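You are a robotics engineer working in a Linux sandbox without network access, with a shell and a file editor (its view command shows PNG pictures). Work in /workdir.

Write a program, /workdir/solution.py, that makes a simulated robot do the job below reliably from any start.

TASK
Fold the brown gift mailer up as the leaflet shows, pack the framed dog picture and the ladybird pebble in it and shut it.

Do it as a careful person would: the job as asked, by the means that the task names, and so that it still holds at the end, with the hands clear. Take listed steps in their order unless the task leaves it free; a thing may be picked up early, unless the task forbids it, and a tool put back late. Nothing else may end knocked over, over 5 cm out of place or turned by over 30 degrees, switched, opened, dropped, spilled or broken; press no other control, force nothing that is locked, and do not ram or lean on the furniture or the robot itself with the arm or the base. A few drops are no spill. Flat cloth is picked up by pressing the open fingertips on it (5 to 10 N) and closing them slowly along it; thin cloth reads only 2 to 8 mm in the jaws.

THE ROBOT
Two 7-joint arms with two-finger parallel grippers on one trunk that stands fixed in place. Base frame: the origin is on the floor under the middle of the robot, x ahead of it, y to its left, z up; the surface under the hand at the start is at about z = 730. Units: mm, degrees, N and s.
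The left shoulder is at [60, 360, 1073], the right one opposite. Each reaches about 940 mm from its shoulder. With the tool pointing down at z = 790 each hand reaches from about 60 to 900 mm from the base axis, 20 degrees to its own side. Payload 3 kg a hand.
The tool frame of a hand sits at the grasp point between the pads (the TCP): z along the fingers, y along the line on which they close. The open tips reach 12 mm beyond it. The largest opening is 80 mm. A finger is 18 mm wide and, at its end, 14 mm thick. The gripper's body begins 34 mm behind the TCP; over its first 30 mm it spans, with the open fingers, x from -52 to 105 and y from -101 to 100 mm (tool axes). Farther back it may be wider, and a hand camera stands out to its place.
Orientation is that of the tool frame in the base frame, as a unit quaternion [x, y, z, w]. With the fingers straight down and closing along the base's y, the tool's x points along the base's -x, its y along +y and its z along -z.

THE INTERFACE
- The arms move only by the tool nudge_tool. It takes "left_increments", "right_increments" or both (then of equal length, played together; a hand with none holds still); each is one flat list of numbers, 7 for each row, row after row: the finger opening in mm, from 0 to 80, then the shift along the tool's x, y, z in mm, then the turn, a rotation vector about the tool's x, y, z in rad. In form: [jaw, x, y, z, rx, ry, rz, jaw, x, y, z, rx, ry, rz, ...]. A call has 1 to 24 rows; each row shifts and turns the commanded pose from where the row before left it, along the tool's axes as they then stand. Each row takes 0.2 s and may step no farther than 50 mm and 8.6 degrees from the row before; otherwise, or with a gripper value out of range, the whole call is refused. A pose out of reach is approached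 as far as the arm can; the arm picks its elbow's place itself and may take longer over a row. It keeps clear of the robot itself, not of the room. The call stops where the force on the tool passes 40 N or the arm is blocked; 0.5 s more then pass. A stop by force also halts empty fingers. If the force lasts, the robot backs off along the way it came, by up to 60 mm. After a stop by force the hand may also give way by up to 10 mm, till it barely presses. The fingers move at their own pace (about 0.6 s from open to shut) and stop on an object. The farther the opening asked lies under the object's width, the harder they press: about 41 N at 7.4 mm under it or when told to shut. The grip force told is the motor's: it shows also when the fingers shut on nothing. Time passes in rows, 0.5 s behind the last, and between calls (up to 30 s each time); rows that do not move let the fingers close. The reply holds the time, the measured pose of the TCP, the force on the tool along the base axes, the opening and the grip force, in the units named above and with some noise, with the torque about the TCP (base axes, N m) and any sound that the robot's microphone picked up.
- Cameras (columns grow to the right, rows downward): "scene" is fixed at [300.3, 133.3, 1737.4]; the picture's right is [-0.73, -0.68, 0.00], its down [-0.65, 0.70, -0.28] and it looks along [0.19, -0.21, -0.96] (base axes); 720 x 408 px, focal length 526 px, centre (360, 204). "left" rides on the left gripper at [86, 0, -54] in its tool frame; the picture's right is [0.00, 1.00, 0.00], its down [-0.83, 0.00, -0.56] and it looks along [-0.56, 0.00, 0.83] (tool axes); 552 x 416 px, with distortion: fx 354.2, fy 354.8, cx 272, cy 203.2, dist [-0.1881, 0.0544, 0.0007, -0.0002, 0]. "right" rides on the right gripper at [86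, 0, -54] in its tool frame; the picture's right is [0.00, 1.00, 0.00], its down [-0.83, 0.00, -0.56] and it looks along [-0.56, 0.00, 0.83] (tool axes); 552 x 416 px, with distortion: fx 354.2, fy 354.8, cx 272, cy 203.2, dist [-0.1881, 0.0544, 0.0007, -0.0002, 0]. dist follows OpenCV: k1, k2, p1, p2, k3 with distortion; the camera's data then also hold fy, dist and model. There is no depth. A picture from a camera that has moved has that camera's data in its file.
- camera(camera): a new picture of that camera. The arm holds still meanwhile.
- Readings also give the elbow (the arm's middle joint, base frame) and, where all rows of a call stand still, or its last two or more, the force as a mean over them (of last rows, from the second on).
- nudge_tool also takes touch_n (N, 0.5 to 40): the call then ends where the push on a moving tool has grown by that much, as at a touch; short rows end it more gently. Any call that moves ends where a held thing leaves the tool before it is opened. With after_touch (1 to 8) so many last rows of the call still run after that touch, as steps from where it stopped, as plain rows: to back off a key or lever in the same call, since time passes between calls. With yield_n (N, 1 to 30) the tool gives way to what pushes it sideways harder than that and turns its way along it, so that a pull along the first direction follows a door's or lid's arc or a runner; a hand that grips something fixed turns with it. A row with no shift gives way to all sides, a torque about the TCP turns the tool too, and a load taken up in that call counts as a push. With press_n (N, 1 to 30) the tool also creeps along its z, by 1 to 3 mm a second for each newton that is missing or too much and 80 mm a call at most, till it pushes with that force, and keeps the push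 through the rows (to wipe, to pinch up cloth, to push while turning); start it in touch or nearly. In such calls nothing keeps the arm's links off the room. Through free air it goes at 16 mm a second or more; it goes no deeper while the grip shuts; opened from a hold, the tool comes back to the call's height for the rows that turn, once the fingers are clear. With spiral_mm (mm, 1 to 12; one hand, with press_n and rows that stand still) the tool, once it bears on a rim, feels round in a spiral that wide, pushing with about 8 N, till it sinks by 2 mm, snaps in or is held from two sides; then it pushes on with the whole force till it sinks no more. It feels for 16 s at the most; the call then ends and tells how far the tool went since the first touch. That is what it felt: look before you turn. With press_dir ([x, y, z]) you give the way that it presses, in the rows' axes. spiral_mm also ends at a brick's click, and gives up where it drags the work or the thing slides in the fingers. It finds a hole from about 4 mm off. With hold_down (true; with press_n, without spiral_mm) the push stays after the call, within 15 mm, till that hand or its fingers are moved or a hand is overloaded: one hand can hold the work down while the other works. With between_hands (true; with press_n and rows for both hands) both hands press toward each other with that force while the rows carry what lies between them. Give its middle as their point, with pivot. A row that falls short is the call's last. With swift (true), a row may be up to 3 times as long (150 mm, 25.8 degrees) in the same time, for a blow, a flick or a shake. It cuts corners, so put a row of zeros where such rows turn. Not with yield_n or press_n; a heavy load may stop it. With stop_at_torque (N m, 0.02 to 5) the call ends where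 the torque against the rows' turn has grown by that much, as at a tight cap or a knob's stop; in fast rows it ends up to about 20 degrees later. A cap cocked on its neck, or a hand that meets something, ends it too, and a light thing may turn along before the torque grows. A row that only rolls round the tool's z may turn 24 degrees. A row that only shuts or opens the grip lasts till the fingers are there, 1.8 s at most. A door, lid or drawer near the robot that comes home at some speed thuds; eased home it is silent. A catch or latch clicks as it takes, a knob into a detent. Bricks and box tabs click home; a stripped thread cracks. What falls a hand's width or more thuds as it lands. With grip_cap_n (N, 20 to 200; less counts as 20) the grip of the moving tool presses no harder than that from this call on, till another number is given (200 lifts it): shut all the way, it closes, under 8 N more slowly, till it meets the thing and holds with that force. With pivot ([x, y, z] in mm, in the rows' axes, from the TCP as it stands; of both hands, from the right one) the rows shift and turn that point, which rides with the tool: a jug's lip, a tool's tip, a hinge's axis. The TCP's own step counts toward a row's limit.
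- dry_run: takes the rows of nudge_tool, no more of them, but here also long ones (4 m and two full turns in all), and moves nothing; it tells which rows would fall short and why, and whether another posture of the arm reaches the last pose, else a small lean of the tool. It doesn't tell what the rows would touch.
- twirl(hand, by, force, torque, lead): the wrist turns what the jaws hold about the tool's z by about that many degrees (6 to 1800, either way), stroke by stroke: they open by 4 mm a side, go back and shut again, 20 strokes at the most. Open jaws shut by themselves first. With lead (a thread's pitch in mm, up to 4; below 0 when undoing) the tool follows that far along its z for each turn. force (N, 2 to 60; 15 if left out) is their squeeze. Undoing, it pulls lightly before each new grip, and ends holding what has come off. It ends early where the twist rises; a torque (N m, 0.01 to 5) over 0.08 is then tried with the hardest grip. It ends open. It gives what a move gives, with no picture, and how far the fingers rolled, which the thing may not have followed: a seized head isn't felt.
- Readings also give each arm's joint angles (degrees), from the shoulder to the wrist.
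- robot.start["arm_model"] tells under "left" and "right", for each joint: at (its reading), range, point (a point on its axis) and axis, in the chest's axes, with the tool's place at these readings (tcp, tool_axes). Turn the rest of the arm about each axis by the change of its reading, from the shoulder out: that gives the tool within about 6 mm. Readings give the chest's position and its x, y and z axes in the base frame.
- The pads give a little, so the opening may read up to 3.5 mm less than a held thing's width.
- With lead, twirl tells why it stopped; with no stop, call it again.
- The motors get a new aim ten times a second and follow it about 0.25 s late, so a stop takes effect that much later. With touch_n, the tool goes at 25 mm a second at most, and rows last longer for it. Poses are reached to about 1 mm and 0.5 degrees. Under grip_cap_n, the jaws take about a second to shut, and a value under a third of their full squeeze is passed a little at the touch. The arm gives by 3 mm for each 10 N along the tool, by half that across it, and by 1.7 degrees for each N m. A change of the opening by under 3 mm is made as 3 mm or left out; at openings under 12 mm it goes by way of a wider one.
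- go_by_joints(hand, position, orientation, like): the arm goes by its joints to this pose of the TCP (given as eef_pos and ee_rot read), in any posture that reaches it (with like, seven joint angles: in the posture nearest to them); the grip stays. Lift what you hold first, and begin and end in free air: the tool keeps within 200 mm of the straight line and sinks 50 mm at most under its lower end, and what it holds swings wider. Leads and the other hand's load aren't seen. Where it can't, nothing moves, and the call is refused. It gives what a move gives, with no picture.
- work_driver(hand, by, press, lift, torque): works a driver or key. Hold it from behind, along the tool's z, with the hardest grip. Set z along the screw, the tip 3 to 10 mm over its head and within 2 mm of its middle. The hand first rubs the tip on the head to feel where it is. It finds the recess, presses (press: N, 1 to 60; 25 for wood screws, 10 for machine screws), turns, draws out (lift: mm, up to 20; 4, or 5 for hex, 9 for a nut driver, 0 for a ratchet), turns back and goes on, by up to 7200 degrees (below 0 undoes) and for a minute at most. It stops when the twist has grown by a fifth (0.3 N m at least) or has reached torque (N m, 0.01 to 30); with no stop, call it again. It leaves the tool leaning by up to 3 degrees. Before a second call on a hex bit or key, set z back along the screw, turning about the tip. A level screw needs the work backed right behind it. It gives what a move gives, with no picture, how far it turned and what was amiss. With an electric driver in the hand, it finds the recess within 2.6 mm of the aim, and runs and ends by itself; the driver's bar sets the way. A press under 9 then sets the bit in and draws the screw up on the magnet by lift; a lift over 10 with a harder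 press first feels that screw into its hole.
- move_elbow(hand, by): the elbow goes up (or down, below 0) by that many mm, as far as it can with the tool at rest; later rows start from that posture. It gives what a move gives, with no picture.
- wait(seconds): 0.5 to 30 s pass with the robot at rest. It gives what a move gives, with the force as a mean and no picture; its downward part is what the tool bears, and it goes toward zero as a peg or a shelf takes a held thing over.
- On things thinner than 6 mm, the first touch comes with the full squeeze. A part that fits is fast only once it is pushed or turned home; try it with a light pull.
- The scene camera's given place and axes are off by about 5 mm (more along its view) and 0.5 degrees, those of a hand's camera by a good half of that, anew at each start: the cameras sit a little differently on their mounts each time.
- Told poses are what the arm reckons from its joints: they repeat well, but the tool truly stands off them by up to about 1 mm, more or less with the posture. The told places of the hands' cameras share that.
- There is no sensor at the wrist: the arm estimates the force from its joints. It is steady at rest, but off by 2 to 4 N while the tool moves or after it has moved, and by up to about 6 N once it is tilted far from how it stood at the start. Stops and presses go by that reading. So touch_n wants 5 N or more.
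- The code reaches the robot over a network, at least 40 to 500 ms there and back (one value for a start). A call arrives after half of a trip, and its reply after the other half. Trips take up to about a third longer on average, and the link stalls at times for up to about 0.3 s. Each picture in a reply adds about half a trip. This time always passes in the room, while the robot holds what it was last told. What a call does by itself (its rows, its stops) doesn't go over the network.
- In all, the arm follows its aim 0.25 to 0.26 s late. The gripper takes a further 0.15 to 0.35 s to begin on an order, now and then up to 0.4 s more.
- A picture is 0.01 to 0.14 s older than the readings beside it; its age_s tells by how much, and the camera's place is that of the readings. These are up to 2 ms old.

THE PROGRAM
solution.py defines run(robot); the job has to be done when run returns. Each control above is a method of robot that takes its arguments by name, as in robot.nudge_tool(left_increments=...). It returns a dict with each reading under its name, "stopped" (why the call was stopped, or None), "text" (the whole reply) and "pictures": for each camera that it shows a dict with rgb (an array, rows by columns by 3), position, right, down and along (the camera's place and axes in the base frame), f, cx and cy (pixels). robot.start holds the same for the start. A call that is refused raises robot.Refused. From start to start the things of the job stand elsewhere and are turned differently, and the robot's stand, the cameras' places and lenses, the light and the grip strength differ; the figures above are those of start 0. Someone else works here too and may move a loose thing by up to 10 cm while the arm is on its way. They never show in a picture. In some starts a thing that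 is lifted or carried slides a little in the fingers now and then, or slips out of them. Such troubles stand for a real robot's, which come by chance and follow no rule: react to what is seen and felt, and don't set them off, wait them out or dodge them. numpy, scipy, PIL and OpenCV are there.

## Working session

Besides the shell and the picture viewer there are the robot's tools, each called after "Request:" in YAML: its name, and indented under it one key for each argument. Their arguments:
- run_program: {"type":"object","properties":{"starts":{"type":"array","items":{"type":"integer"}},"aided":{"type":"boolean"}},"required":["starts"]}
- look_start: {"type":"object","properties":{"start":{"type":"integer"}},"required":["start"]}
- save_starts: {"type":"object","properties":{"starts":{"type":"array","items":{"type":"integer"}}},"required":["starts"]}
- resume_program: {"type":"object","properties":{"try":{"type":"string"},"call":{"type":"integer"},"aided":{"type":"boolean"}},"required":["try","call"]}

Start 0 reads:
time: 0.0
left_eef_pos: [568.2, 210.5, 1003.1]
left_ee_rot: [0.0, 1.0, 0.0, 0.0]
left_ft_force: [0.0, 0.0, 0.0]
left_moment: [0.0, 0.0, 0.0]
left_opening: 80.0
left_grasp_force: 0.1
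left_joint angles: [11.2, 1.5, 5.3, 127.3, -0.2, 51.1, 16.6]
left_elbow: [147.0, 335.0, 1386.9]
right_eef_pos: [575.1, -212.4, 1070.7]
right_ee_rot: [0.0, 1.0, 0.0, -0.001]
right_ft_force: [0.0, 0.0, 0.0]
right_moment: [0.0, 0.0, 0.0]
right_opening: 80.0
right_grasp_force: 0.0
right_joint angles: [9.7, -1.9, 6.2, 120.8, 0.3, 61.2, 15.8]
right_elbow: [128.9, -339.2, 1391.8]
chest position: [0.0, -0.0, 1073.2]
chest axes: [[1.0, 0.0004, 0.0], [-0.0004, 1.0, 0.0], [0.0, 0.0, 1.0]]
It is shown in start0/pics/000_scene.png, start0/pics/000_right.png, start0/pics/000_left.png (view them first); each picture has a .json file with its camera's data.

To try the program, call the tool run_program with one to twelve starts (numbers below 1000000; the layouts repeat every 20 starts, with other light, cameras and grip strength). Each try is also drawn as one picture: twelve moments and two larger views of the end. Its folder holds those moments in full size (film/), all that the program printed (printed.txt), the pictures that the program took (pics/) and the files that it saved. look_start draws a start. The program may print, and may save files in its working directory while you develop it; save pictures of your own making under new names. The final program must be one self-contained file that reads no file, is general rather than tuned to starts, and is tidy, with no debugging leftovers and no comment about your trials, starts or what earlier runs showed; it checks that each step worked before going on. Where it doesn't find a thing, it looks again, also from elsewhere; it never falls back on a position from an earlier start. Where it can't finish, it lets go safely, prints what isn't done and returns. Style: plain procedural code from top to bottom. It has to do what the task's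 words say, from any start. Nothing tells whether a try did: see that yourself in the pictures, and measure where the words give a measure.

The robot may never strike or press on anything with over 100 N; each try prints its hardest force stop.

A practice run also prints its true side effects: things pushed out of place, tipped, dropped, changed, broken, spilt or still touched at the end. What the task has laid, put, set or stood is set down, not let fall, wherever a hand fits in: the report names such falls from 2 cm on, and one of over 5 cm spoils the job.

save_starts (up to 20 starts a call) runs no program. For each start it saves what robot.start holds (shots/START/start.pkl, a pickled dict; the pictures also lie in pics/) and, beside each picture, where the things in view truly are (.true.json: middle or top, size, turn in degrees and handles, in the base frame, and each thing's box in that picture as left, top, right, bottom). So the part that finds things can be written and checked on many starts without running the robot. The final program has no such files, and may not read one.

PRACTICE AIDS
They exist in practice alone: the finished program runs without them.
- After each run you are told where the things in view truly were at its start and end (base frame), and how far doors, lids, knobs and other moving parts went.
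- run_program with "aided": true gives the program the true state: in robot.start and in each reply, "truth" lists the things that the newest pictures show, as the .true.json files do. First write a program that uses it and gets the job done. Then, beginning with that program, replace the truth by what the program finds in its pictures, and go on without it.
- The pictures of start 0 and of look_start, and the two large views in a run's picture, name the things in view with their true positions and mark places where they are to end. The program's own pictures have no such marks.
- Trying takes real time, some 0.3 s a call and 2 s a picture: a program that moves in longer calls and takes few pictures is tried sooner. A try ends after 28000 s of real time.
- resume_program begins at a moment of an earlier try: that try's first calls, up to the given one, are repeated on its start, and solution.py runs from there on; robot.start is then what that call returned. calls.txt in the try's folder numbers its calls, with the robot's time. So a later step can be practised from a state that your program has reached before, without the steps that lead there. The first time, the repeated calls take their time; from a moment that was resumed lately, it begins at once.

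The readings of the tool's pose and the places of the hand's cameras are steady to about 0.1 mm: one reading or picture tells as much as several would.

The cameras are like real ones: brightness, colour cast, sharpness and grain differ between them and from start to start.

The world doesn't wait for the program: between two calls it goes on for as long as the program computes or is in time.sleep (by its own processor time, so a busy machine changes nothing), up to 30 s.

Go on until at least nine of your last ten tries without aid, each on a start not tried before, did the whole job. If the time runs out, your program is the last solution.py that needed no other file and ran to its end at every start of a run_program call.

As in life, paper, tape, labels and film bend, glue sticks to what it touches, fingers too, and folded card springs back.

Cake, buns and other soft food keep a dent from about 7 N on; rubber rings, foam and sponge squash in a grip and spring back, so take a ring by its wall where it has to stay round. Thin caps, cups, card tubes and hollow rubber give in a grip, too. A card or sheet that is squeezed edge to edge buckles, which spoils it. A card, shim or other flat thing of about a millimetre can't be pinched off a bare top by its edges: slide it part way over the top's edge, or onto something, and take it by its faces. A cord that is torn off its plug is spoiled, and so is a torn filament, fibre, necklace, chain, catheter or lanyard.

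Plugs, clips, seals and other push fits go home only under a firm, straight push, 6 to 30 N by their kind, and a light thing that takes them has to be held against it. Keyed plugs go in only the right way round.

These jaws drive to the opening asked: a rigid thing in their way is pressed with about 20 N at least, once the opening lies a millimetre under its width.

```bash
cd /workdir && ls -laR . | head -50 && cat start0/pics/*.json; nproc; python3 -c "import cv2, numpy, scipy; print(cv2.__version__, numpy.__version__, scipy.__version__)"
```

```text
.:
total 16
drwxr-xr-x  4 agent agent 4096 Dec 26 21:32 .
drwxr-xr-x 22 root  root  4096 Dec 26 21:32 ..
drwxr-xr-x  2 agent agent 4096 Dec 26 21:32 pics
drwxr-xr-x  3 agent agent 4096 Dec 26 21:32 start0

./pics:
total 8
drwxr-xr-x 2 agent agent 4096 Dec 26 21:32 .
drwxr-xr-x 4 agent agent 4096 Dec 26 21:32 ..

./start0:
total 12
drwxr-xr-x 3 agent agent 4096 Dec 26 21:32 .
drwxr-xr-x 4 agent agent 4096 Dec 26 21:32 ..
drwxr-xr-x 2 agent agent 4096 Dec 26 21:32 pics

./start0/pics:
total 1192
drwxr-xr-x 2 agent agent   4096 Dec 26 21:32 .
drwxr-xr-x 3 agent agent   4096 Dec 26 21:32 ..
-rw-r--r-- 1 agent agent    273 Jan  1  1970 000_left.json
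-rw-r--r-- 1 agent agent 354087 Jan  1  1970 000_left.png
-rw-r--r-- 1 agent agent    274 Jan  1  1970 000_right.json
-rw-r--r-- 1 agent agent 363458 Jan  1  1970 000_right.png
-rw-r--r-- 1 agent agent    193 Jan  1  1970 000_scene.json
-rw-r--r-- 1 agent agent 479044 Jan  1  1970 000_scene.png
{"position": [481.9, 210.8, 1057.7], "right": [-0.0009, 1.0, 0.0019], "down": [0.8256, -0.0003, 0.5642], "along": [0.5642, 0.0021, -0.8256], "f": 354.2, "cx": 272.0, "cy": 203.2, "fy": 354.8, "dist": [-0.1881, 0.0544, 0.0007, -0.0002, 0], "model": "radial", "age_s": 0.046}{"position": [488.9, -212.9, 1124.7], "right": [-0.0002, 1.0, 0.0016], "down": [0.8269, -0.0008, 0.5623], "along": [0.5623, 0.0015, -0.8269], "f": 354.2, "cx": 272.0, "cy": 203.2, "fy": 354.8, "dist": [-0.1881, 0.0544, 0.0007, -0.0002, 0], "model": "radial", "age_s": 0.022}{"position": [300.3, 133.3, 1737.4], "right": [-0.7334, -0.6798, 0.0], "down": [-0.6526, 0.704, -0.2801], "along": [0.1904, -0.2054, -0.96], "f": 526.2, "cx": 360.0, "cy": 204.0, "age_s": 0.05}2
4.12.0 2.3.5 1.16.1
```

View /workdir/start0/pics/000_scene.png

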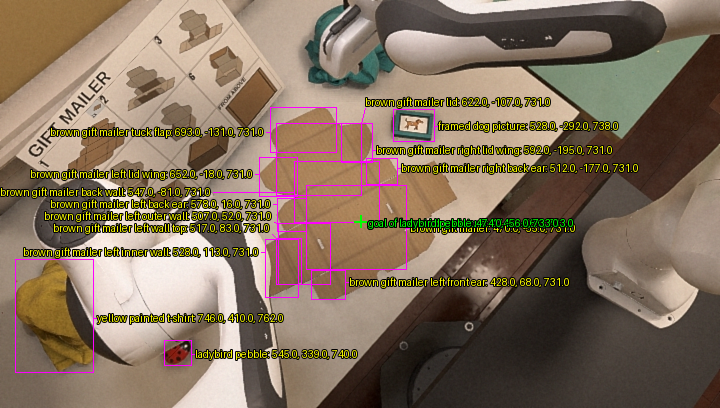

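View /workdir/start0/pics/000_right.png

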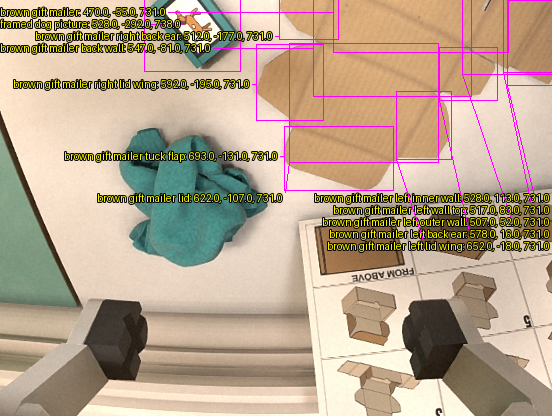

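View /workdir/start0/pics/000_left.png

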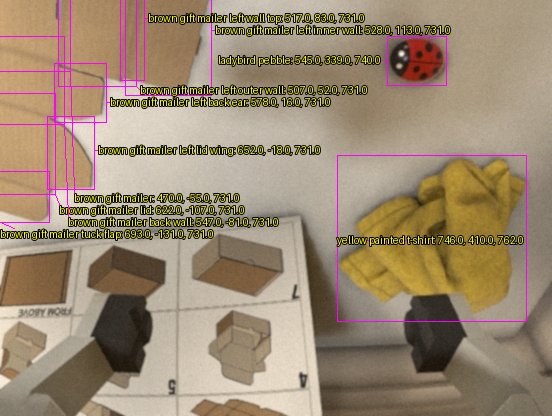

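Request:
save_starts:
  starts: [0,1,2,3,4,5,6,7,8,9,10,11,12,13,14,15,16,17,18,19]

```text
shots/0: start.pkl, pics/000_scene.true.json, pics/000_right.true.json, pics/000_left.true.json
shots/1: start.pkl, pics/000_scene.true.json, pics/000_right.true.json, pics/000_left.true.json
shots/2: start.pkl, pics/000_scene.true.json, pics/000_right.true.json, pics/000_left.true.json
shots/3: start.pkl, pics/000_scene.true.json, pics/000_right.true.json, pics/000_left.true.json
shots/4: start.pkl, pics/000_scene.true.json, pics/000_right.true.json, pics/000_left.true.json
shots/5: start.pkl, pics/000_scene.true.json, pics/000_right.true.json, pics/000_left.true.json
shots/6: start.pkl, pics/000_scene.true.json, pics/000_right.true.json, pics/000_left.true.json
shots/7: start.pkl, pics/000_scene.true.json, pics/000_right.true.json, pics/000_left.true.json
shots/8: start.pkl, pics/000_scene.true.json, pics/000_right.true.json, pics/000_left.true.json
shots/9: start.pkl, pics/000_scene.true.json, pics/000_right.true.json, pics/000_left.true.json
shots/10: start.pkl, pics/000_scene.true.json, pics/000_right.true.json, pics/000_left.true.json
shots/11: start.pkl, pics/000_scene.true.json, pics/000_right.true.json, pics/000_left.true.json
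shots/12: start.pkl, pics/000_scene.true.json, pics/000_right.true.json, pics/000_left.true.json
shots/13: start.pkl, pics/000_scene.true.json, pics/000_right.true.json, pics/000_left.true.json
shots/14: start.pkl, pics/000_scene.true.json, pics/000_right.true.json, pics/000_left.true.json
shots/15: start.pkl, pics/000_scene.true.json, pics/000_right.true.json, pics/000_left.true.json
shots/16: start.pkl, pics/000_scene.true.json, pics/000_right.true.json, pics/000_left.true.json
shots/17: start.pkl, pics/000_scene.true.json, pics/000_right.true.json, pics/000_left.true.json
shots/18: start.pkl, pics/000_scene.true.json, pics/000_right.true.json, pics/000_left.true.json
shots/19: start.pkl, pics/000_scene.true.json, pics/000_right.true.json, pics/000_left.true.json
```

```bash
cd /workdir && ls shots/0 shots/0/pics && cat shots/0/pics/000_scene.true.json | python3 -m json.tool --compact | head -c 9000; echo; python3 -c "
import pickle
s=pickle.load(open('shots/0/start.pkl','rb'))
for k,v in s.items():
    if k=='pictures':
        for c,p in v.items(): print(c,{a:(b if a!='rgb' else b.shape) for a,b in p.items()})
    else: print(k,v)
"
```

```text
shots/0:
pics
start.pkl

shots/0/pics:
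000_left.json
000_left.png
000_left.true.json
000_right.json
000_right.png
000_right.true.json
000_scene.json
000_scene.png
000_scene.true.json
{"time_s":0.0,"things":[{"name":"brown gift mailer","centre":[470.0,-55.0,731.0],"size":[166.0,103.0,3.0],"yaw":-109.0,"tilt":0,"foot_top_z":[730.0,733.0],"box":[306,185,406,269]},{"name":"framed dog picture","centre":[528.0,-292.0,738.0],"size":[78.0,56.0,16.0],"yaw":-144.0,"tilt":0,"foot_top_z":[730.0,746.0],"box":[393,109,434,141]},{"name":"brown gift mailer inside","top":[474.0,-56.0,733.0],"size":[122.0,76.0],"yaw":-109.0},{"name":"ladybird pebble","centre":[545.0,339.0,740.0],"size":[52.0,40.0,20.0],"yaw":-91.0,"tilt":0,"foot_top_z":[730.0,749.0],"box":[164,340,191,365]},{"name":"brown gift mailer left inner wall","centre":[528.0,113.0,731.0],"handles":[[535.0,134.0,731.0]],"moves":"turns","axis":[0.95,-0.32,0.0],"pivot":[518.0,86.0,731.0],"now":-0.0,"shut_open":[90.0,0.0],"box":[265,239,298,297]},{"name":"brown gift mailer left wall top","centre":[517.0,83.0,731.0],"moves":"turns","axis":[0.95,-0.32,0.0],"pivot":[516.0,80.0,731.0],"now":-0.0,"shut_open":[90.0,0.0],"box":[276,238,301,284]},{"name":"brown gift mailer left outer wall","centre":[507.0,52.0,731.0],"moves":"turns","axis":[0.95,-0.32,0.0],"pivot":[497.0,24.0,731.0],"now":-0.0,"shut_open":[90.0,0.0],"box":[278,223,330,284]},{"name":"brown gift mailer left back ear","centre":[578.0,16.0,731.0],"handles":[[580.0,34.0,731.0]],"moves":"turns","axis":[0.95,-0.32,0.0],"pivot":[573.0,-6.0,731.0],"now":0.0,"shut_open":[90.0,0.0],"box":[277,198,306,231]},{"name":"brown gift mailer left front ear","centre":[428.0,68.0,731.0],"handles":[[437.0,83.0,731.0]],"moves":"turns","axis":[0.95,-0.32,0.0],"pivot":[419.0,47.0,731.0],"now":-0.0,"shut_open":[90.0,0.0],"box":[311,270,345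,299]},{"name":"brown gift mailer right lid wing","centre":[592.0,-195.0,731.0],"handles":[[595.0,-218.0,731.0]],"moves":"turns","axis":[-0.95,0.32,0.0],"pivot":[597.0,-174.0,731.0],"now":0.0,"shut_open":[90.0,0.0],"box":[341,123,372,162]},{"name":"brown gift mailer right back ear","centre":[512.0,-177.0,731.0],"handles":[[503.0,-192.0,731.0]],"moves":"turns","axis":[-0.95,0.32,0.0],"pivot":[521.0,-157.0,731.0],"now":0.0,"shut_open":[90.0,0.0],"box":[366,158,397,184]},{"name":"brown gift mailer lid","centre":[622.0,-107.0,731.0],"moves":"turns","axis":[-0.32,-0.95,0.0],"pivot":[575.0,-91.0,731.0],"now":-0.0,"shut_open":[90.0,0.0],"box":[276,123,361,195]},{"name":"yellow painted t-shirt","centre":[746.0,410.0,762.0],"corners":[[645.0,461.0,734.0],[793.0,292.0,738.0],[845.0,365.0,732.0],[675.0,509.0,734.0]],"top_z":841.0,"own_corners":[[667.0,405.0,731.0],[739.0,414.0,731.0],[795.0,311.0,731.0],[691.0,486.0,731.0]],"lies_open":0.2,"neck":[830.0,387.0,735.0],"box":[15,259,93,372]},{"name":"brown gift mailer back wall","centre":[547.0,-81.0,731.0],"moves":"turns","axis":[-0.32,-0.95,0.0],"pivot":[519.0,-71.0,731.0],"now":-0.0,"shut_open":[90.0,0.0],"box":[294,161,379,222]},{"name":"brown gift mailer left lid wing","centre":[652.0,-18.0,731.0],"handles":[[669.0,-2.0,731.0]],"moves":"turns","axis":[0.95,-0.32,0.0],"pivot":[644.0,-38.0,731.0],"now":0.0,"shut_open":[90.0,0.0],"box":[259,157,297,196]},{"name":"brown gift mailer tuck flap","centre":[693.0,-131.0,731.0],"handles":[[710.0,-137.0,731.0]],"moves":"turns","axis":[-0.32,-0.95,0.0],"pivot":[669.0,-123.0,731.0],"now":-0.0,"shut_open":[90.0,0.0],"box":[270,107,336,152]}]}

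stopped None
text time: 0.0
left_eef_pos: [568.2, 210.5, 1003.1]
left_ee_rot: [0.0, 1.0, 0.0, 0.0]
left_ft_force: [0.0, 0.0, 0.0]
left_moment: [0.0, 0.0, 0.0]
left_opening: 80.0
left_grasp_force: 0.1
left_joint angles: [11.2, 1.5, 5.3, 127.3, -0.2, 51.1, 16.6]
left_elbow: [147.0, 335.0, 1386.9]
right_eef_pos: [575.1, -212.4, 1070.7]
right_ee_rot: [0.0, 1.0, 0.0, -0.001]
right_ft_force: [0.0, 0.0, 0.0]
right_moment: [0.0, 0.0, 0.0]
right_opening: 80.0
right_grasp_force: 0.0
right_joint angles: [9.7, -1.9, 6.2, 120.8, 0.3, 61.2, 15.8]
right_elbow: [128.9, -339.2, 1391.8]
chest position: [0.0, -0.0, 1073.2]
chest axes: [[1.0, 0.0004, 0.0], [-0.0004, 1.0, 0.0], [0.0, 0.0, 1.0]]
time 0.0
left_eef_pos [568.2, 210.5, 1003.1]
left_ee_rot [0.0, 1.0, 0.0, 0.0]
left_ft_force [0.0, 0.0, 0.0]
left_moment [0.0, 0.0, 0.0]
left_opening 80.0
left_grasp_force 0.1
left_joint angles [11.2, 1.5, 5.3, 127.3, -0.2, 51.1, 16.6]
left_elbow [147.0, 335.0, 1386.9]
right_eef_pos [575.1, -212.4, 1070.7]
right_ee_rot [0.0, 1.0, 0.0, -0.001]
right_ft_force [0.0, 0.0, 0.0]
right_moment [0.0, 0.0, 0.0]
right_opening 80.0
right_grasp_force 0.0
right_joint angles [9.7, -1.9, 6.2, 120.8, 0.3, 61.2, 15.8]
right_elbow [128.9, -339.2, 1391.8]
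chest position [0.0, -0.0, 1073.2]
chest axes [[1.0, 0.0004, 0.0], [-0.0004, 1.0, 0.0], [0.0, 0.0, 1.0]]
scene {'position': array([ 300.3,  133.3, 1737.4]), 'right': array([-0.7334, -0.6798,  0.    ]), 'down': array([-0.6526,  0.704 , -0.2801]), 'along': array([ 0.1904, -0.2054, -0.96  ]), 'f': 526.2, 'cx': 360.0, 'cy': 204.0, 'age_s': 0.05, 'rgb': (408, 720, 3)}
right {'position': array([ 488.9, -212.9, 1124.7]), 'right': array([-2.0e-04,  1.0e+00,  1.6e-03]), 'down': array([ 8.269e-01, -8.000e-04,  5.623e-01]), 'along': array([ 0.5623,  0.0015, -0.8269]), 'f': 354.2, 'cx': 272.0, 'cy': 203.2, 'fy': 354.8, 'dist': array([-0.1881,  0.0544,  0.0007, -0.0002,  0.    ]), 'model': 'radial', 'age_s': 0.022, 'rgb': (416, 552, 3)}
left {'position': array([ 481.9,  210.8, 1057.7]), 'right': array([-9.0e-04,  1.0e+00,  1.9e-03]), 'down': array([ 8.256e-01, -3.000e-04,  5.642e-01]), 'along': array([ 0.5642,  0.0021, -0.8256]), 'f': 354.2, 'cx': 272.0, 'cy': 203.2, 'fy': 354.8, 'dist': array([-0.1881,  0.0544,  0.0007, -0.0002,  0.    ]), 'model': 'radial', 'age_s': 0.046, 'rgb': (416, 552, 3)}
arm_model {'left': {'at': [11.19, 1.53, 5.25, 127.33, -0.2, 51.12, 16.58], 'range': [[-164.0, 164.0], [-99.0, 99.0], [-164.0, 164.0], [6.0, 174.0], [-164.0, 164.0], [-33.0, 179.0], [-209.0, 119.0]], 'point': [[60.0, 360.0, 0.0], [60.0, 360.0, 0.0], [68.3, 358.4, 315.9], [147.4, 335.0, 313.7], [483.7, 235.3, 137.1], [483.7, 235.3, 137.1], [568.1, 210.3, 30.1]], 'axis': [[0.0, 0.0, -1.0], [0.1941, 0.981, 0.0], [-0.0262, 0.0052, -0.9996], [0.283, 0.9591, -0.0024], [-0.7465, 0.2219, 0.6273], [0.2851, 0.9585, 0.0002], [-0.0006, -0.0001, 1.0]], 'slides': [False, False, False, False, False, False, False], 'tcp': [568.2, 210.3, -69.9], 'tool_axes': [[-1.0, -0.0002, -0.0006], [-0.0002, 1.0, 0.0001],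 [0.0006, 0.0001, -1.0]]}, 'right': {'at': [9.68, -1.88, 6.21, 120.82, 0.27, 61.16, 15.79], 'range': [[-164.0, 164.0], [-99.0, 99.0], [-164.0, 164.0], [6.0, 174.0], [-164.0, 164.0], [-33.0, 179.0], [-209.0, 119.0]], 'point': [[60.0, -360.0, 0.0], [60.0, -360.0, 0.0], [49.8, -361.7, 315.8], [129.1, -339.2, 318.5], [490.8, -236.6, 204.9], [490.8, -236.6, 204.9], [575.2, -212.7, 97.7]], 'axis': [[0.0, 0.0, 1.0], [-0.1682, 0.9858, 0.0], [-0.0324, -0.0055, 0.9995], [-0.2739, 0.9618, -0.0036], [0.8421, 0.238, -0.484], [-0.2717, 0.9624, 0.0005], [-0.002, 0.0, -1.0]], 'slides': [False, False, False, False, False, False, False], 'tcp': [575.1, -212.7, -2.3], 'tool_axes': [[-1.0, 0.0004, 0.002], [0.0004, 1.0, 0.0], [-0.002, 0.0, -1.0]]}}
```

```bash
cd /workdir && mkdir -p tmp && python3 -c "
import cv2, numpy as np, json
for g in range(4):
    ims=[]
    for s in range(g*6,min(20,g*6+6)):
        im=cv2.imread(f'shots/{s}/pics/000_scene.png'); cv2.putText(im,str(s),(5,25),0,0.9,(0,0,255),2); ims.append(im)
    while len(ims)<6: ims.append(np.zeros_like(ims[0]))
    cv2.imwrite(f'tmp/m{g}.png',np.vstack([np.hstack(ims[i:i+2]) for i in (0,2,4)]))
for s in range(20):
    seen={}
    for c in ('scene','left','right'):
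        for t in json.load(open(f'shots/{s}/pics/000_{c}.true.json'))['things']: seen[t['name']]=t
    print(s)
    for n,t in seen.items():
        if 'moves' in t: continue
        print('   ',n,t.get('centre',t.get('top')),t.get('size'),t.get('yaw'),t.get('foot_top_z'))
"
```

```text
0
    brown gift mailer [470.0, -55.0, 731.0] [166.0, 103.0, 3.0] -109.0 [730.0, 733.0]
    framed dog picture [528.0, -292.0, 738.0] [78.0, 56.0, 16.0] -144.0 [730.0, 746.0]
    brown gift mailer inside [474.0, -56.0, 733.0] [122.0, 76.0] -109.0 None
    ladybird pebble [545.0, 339.0, 740.0] [52.0, 40.0, 20.0] -91.0 [730.0, 749.0]
    yellow painted t-shirt [746.0, 410.0, 762.0] None None None
1
    brown gift mailer [444.0, 26.0, 731.0] [166.0, 103.0, 3.0] -148.0 [730.0, 733.0]
    framed dog picture [576.0, -360.0, 738.0] [78.0, 56.0, 16.0] 15.0 [730.0, 746.0]
    brown gift mailer inside [446.0, 22.0, 733.0] [122.0, 76.0] -148.0 None
    ladybird pebble [552.0, 291.0, 740.0] [52.0, 40.0, 20.0] -72.0 [730.0, 749.0]
    yellow painted t-shirt [746.0, 359.0, 762.0] None None None
    teal painting smock [749.0, -367.0, 754.0] None None None
2
    brown gift mailer [400.0, 138.0, 731.0] [166.0, 103.0, 3.0] -90.0 [730.0, 733.0]
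    framed dog picture [509.0, -187.0, 738.0] [78.0, 56.0, 16.0] 154.0 [730.0, 746.0]
    brown gift mailer inside [404.0, 138.0, 733.0] [122.0, 76.0] -90.0 None
    ladybird pebble [506.0, 359.0, 740.0] [52.0, 40.0, 20.0] -99.0 [730.0, 749.0]
3
    brown gift mailer [472.0, 77.0, 731.0] [166.0, 103.0, 3.0] -75.0 [730.0, 733.0]
    framed dog picture [546.0, -309.0, 738.0] [78.0, 56.0, 16.0] -174.0 [730.0, 746.0]
    brown gift mailer inside [476.0, 78.0, 733.0] [122.0, 76.0] -75.0 None
    ladybird pebble [553.0, 293.0, 740.0] [52.0, 40.0, 20.0] -107.0 [730.0, 749.0]
    yellow painted t-shirt [746.0, 410.0, 762.0] None None None
4
    brown gift mailer [530.0, 83.0, 731.0] [166.0, 103.0, 3.0] -101.0 [730.0, 733.0]
    framed dog picture [569.0, -217.0, 738.0] [78.0, 56.0, 16.0] -160.0 [730.0, 746.0]
    brown gift mailer inside [534.0, 82.0, 733.0] [122.0, 76.0] -101.0 None
    ladybird pebble [595.0, 335.0, 740.0] [52.0, 40.0, 20.0] -106.0 [730.0, 749.0]
5
    brown gift mailer [438.0, 61.0, 731.0] [166.0, 103.0, 3.0] -102.0 [730.0, 733.0]
    framed dog picture [524.0, -303.0, 738.0] [78.0, 56.0, 16.0] -18.0 [730.0, 746.0]
    brown gift mailer inside [442.0, 60.0, 733.0] [122.0, 76.0] -102.0 None
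    ladybird pebble [514.0, 340.0, 740.0] [52.0, 40.0, 20.0] -74.0 [730.0, 749.0]
    yellow painted t-shirt [696.0, 410.0, 762.0] None None None
    teal painting smock [699.0, -317.0, 754.0] None None None
6
    brown gift mailer [524.0, -48.0, 731.0] [166.0, 103.0, 3.0] -79.0 [730.0, 733.0]
    framed dog picture [671.0, -284.0, 738.0] [78.0, 56.0, 16.0] -162.0 [730.0, 746.0]
    brown gift mailer inside [528.0, -47.0, 733.0] [122.0, 76.0] -79.0 None
    ladybird pebble [665.0, 275.0, 740.0] [52.0, 40.0, 20.0] -77.0 [730.0, 749.0]
    yellow painted t-shirt [846.0, 359.0, 762.0] None None None
7
    brown gift mailer [434.0, 53.0, 731.0] [166.0, 103.0, 3.0] -102.0 [730.0, 733.0]
    framed dog picture [537.0, -298.0, 738.0] [78.0, 56.0, 16.0] 140.0 [730.0, 746.0]
    brown gift mailer inside [438.0, 53.0, 733.0] [122.0, 76.0] -102.0 None
    ladybird pebble [581.0, 294.0, 740.0] [52.0, 40.0, 20.0] -101.0 [730.0, 749.0]
    teal painting smock [749.0, -367.0, 754.0] None None None
8
    brown gift mailer [432.0, 39.0, 731.0] [166.0, 103.0, 3.0] -32.0 [730.0, 733.0]
    framed dog picture [472.0, -279.0, 738.0] [78.0, 56.0, 16.0] -119.0 [730.0, 746.0]
    brown gift mailer inside [434.0, 42.0, 733.0] [122.0, 76.0] -32.0 None
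    ladybird pebble [493.0, 337.0, 740.0] [52.0, 40.0, 20.0] -86.0 [730.0, 749.0]
    yellow painted t-shirt [696.0, 410.0, 762.0] None None None
    teal painting smock [699.0, -317.0, 754.0] None None None
9
    brown gift mailer [376.0, 27.0, 731.0] [166.0, 103.0, 3.0] -112.0 [730.0, 733.0]
    framed dog picture [491.0, -339.0, 738.0] [78.0, 56.0, 16.0] -28.0 [730.0, 746.0]
    brown gift mailer inside [380.0, 25.0, 733.0] [122.0, 76.0] -112.0 None
    ladybird pebble [512.0, 239.0, 740.0] [52.0, 40.0, 20.0] -124.0 [730.0, 749.0]
    yellow painted t-shirt [696.0, 310.0, 762.0] None None None
    teal painting smock [699.0, -417.0, 754.0] None None None
10
    brown gift mailer [505.0, 12.0, 731.0] [166.0, 103.0, 3.0] -129.0 [730.0, 733.0]
    framed dog picture [591.0, -318.0, 738.0] [78.0, 56.0, 16.0] -105.0 [730.0, 746.0]
    brown gift mailer inside [508.0, 10.0, 733.0] [122.0, 76.0] -129.0 None
    ladybird pebble [586.0, 278.0, 740.0] [52.0, 40.0, 20.0] -99.0 [730.0, 749.0]
11
    brown gift mailer [494.0, 174.0, 731.0] [166.0, 103.0, 3.0] -142.0 [730.0, 733.0]
    framed dog picture [586.0, -260.0, 738.0] [78.0, 56.0, 16.0] 95.0 [730.0, 746.0]
    brown gift mailer inside [496.0, 171.0, 733.0] [122.0, 76.0] -142.0 None
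    ladybird pebble [549.0, 356.0, 740.0] [52.0, 40.0, 20.0] -92.0 [730.0, 749.0]
    teal painting smock [749.0, -267.0, 754.0] None None None
    mailer leaflet [840.0, 61.0, 863.0] [420.0, 193.0, 265.0] -89.0 [730.0, 995.0]
    yellow painted t-shirt [746.0, 459.0, 762.0] None None None
12
    brown gift mailer [448.0, -43.0, 731.0] [166.0, 103.0, 3.0] 136.0 [730.0, 733.0]
    framed dog picture [543.0, -303.0, 738.0] [78.0, 56.0, 16.0] -65.0 [730.0, 746.0]
    brown gift mailer inside [445.0, -46.0, 733.0] [122.0, 76.0] 136.0 None
    ladybird pebble [524.0, 272.0, 740.0] [52.0, 40.0, 20.0] -81.0 [730.0, 749.0]
13
    brown gift mailer [452.0, -41.0, 731.0] [166.0, 103.0, 3.0] -94.0 [730.0, 733.0]
    framed dog picture [523.0, -290.0, 738.0] [78.0, 56.0, 16.0] -141.0 [730.0, 746.0]
    brown gift mailer inside [456.0, -41.0, 733.0] [122.0, 76.0] -94.0 None
    ladybird pebble [536.0, 242.0, 740.0] [52.0, 40.0, 20.0] -96.0 [730.0, 749.0]
    mailer leaflet [871.0, 3.0, 863.0] [420.0, 193.0, 265.0] -89.0 [730.0, 995.0]
14
    brown gift mailer [595.0, 4.0, 731.0] [166.0, 103.0, 3.0] -120.0 [730.0, 733.0]
    framed dog picture [660.0, -270.0, 738.0] [78.0, 56.0, 16.0] 35.0 [730.0, 746.0]
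    brown gift mailer inside [598.0, 2.0, 733.0] [122.0, 76.0] -120.0 None
    ladybird pebble [685.0, 271.0, 740.0] [52.0, 40.0, 20.0] -73.0 [730.0, 749.0]
15
    brown gift mailer [446.0, 128.0, 731.0] [166.0, 103.0, 3.0] -88.0 [730.0, 733.0]
    framed dog picture [557.0, -169.0, 738.0] [78.0, 56.0, 16.0] -133.0 [730.0, 746.0]
    brown gift mailer inside [450.0, 128.0, 733.0] [122.0, 76.0] -88.0 None
    ladybird pebble [576.0, 378.0, 740.0] [52.0, 40.0, 20.0] -99.0 [730.0, 749.0]
    teal painting smock [749.0, -267.0, 754.0] None None None
16
    brown gift mailer [462.0, 6.0, 731.0] [166.0, 103.0, 3.0] -97.0 [730.0, 733.0]
    framed dog picture [628.0, -216.0, 738.0] [78.0, 56.0, 16.0] -30.0 [730.0, 746.0]
    brown gift mailer inside [466.0, 5.0, 733.0] [122.0, 76.0] -97.0 None
    ladybird pebble [614.0, 368.0, 740.0] [52.0, 40.0, 20.0] -98.0 [730.0, 749.0]
    mailer leaflet [885.0, 92.0, 863.0] [420.0, 193.0, 265.0] -97.0 [730.0, 995.0]
17
    brown gift mailer [491.0, 106.0, 731.0] [166.0, 103.0, 3.0] -144.0 [730.0, 733.0]
    framed dog picture [530.0, -228.0, 738.0] [78.0, 56.0, 16.0] -3.0 [730.0, 746.0]
    brown gift mailer inside [493.0, 103.0, 733.0] [122.0, 76.0] -144.0 None
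    ladybird pebble [577.0, 328.0, 740.0] [52.0, 40.0, 20.0] -101.0 [730.0, 749.0]
    teal painting smock [749.0, -317.0, 754.0] None None None
    mailer leaflet [846.0, 4.0, 863.0] [420.0, 193.0, 265.0] -85.0 [730.0, 995.0]
18
    brown gift mailer [408.0, -5.0, 731.0] [166.0, 103.0, 3.0] -72.0 [730.0, 733.0]
    framed dog picture [477.0, -253.0, 738.0] [78.0, 56.0, 16.0] -109.0 [730.0, 746.0]
    brown gift mailer inside [412.0, -3.0, 733.0] [122.0, 76.0] -72.0 None
    ladybird pebble [483.0, 345.0, 740.0] [52.0, 40.0, 20.0] -89.0 [730.0, 749.0]
    teal painting smock [699.0, -317.0, 754.0] None None None
    mailer leaflet [786.0, 56.0, 863.0] [420.0, 193.0, 265.0] -87.0 [730.0, 995.0]
19
    brown gift mailer [431.0, 110.0, 731.0] [166.0, 103.0, 3.0] -65.0 [730.0, 733.0]
    framed dog picture [512.0, -249.0, 738.0] [78.0, 56.0, 16.0] 72.0 [730.0, 746.0]
    brown gift mailer inside [434.0, 111.0, 733.0] [122.0, 76.0] -65.0 None
    ladybird pebble [489.0, 352.0, 740.0] [52.0, 40.0, 20.0] -119.0 [730.0, 749.0]
    mailer leaflet [797.0, 16.0, 863.0] [420.0, 193.0, 265.0] -99.0 [730.0, 995.0]
    teal painting smock [699.0, -317.0, 754.0] None None None
```

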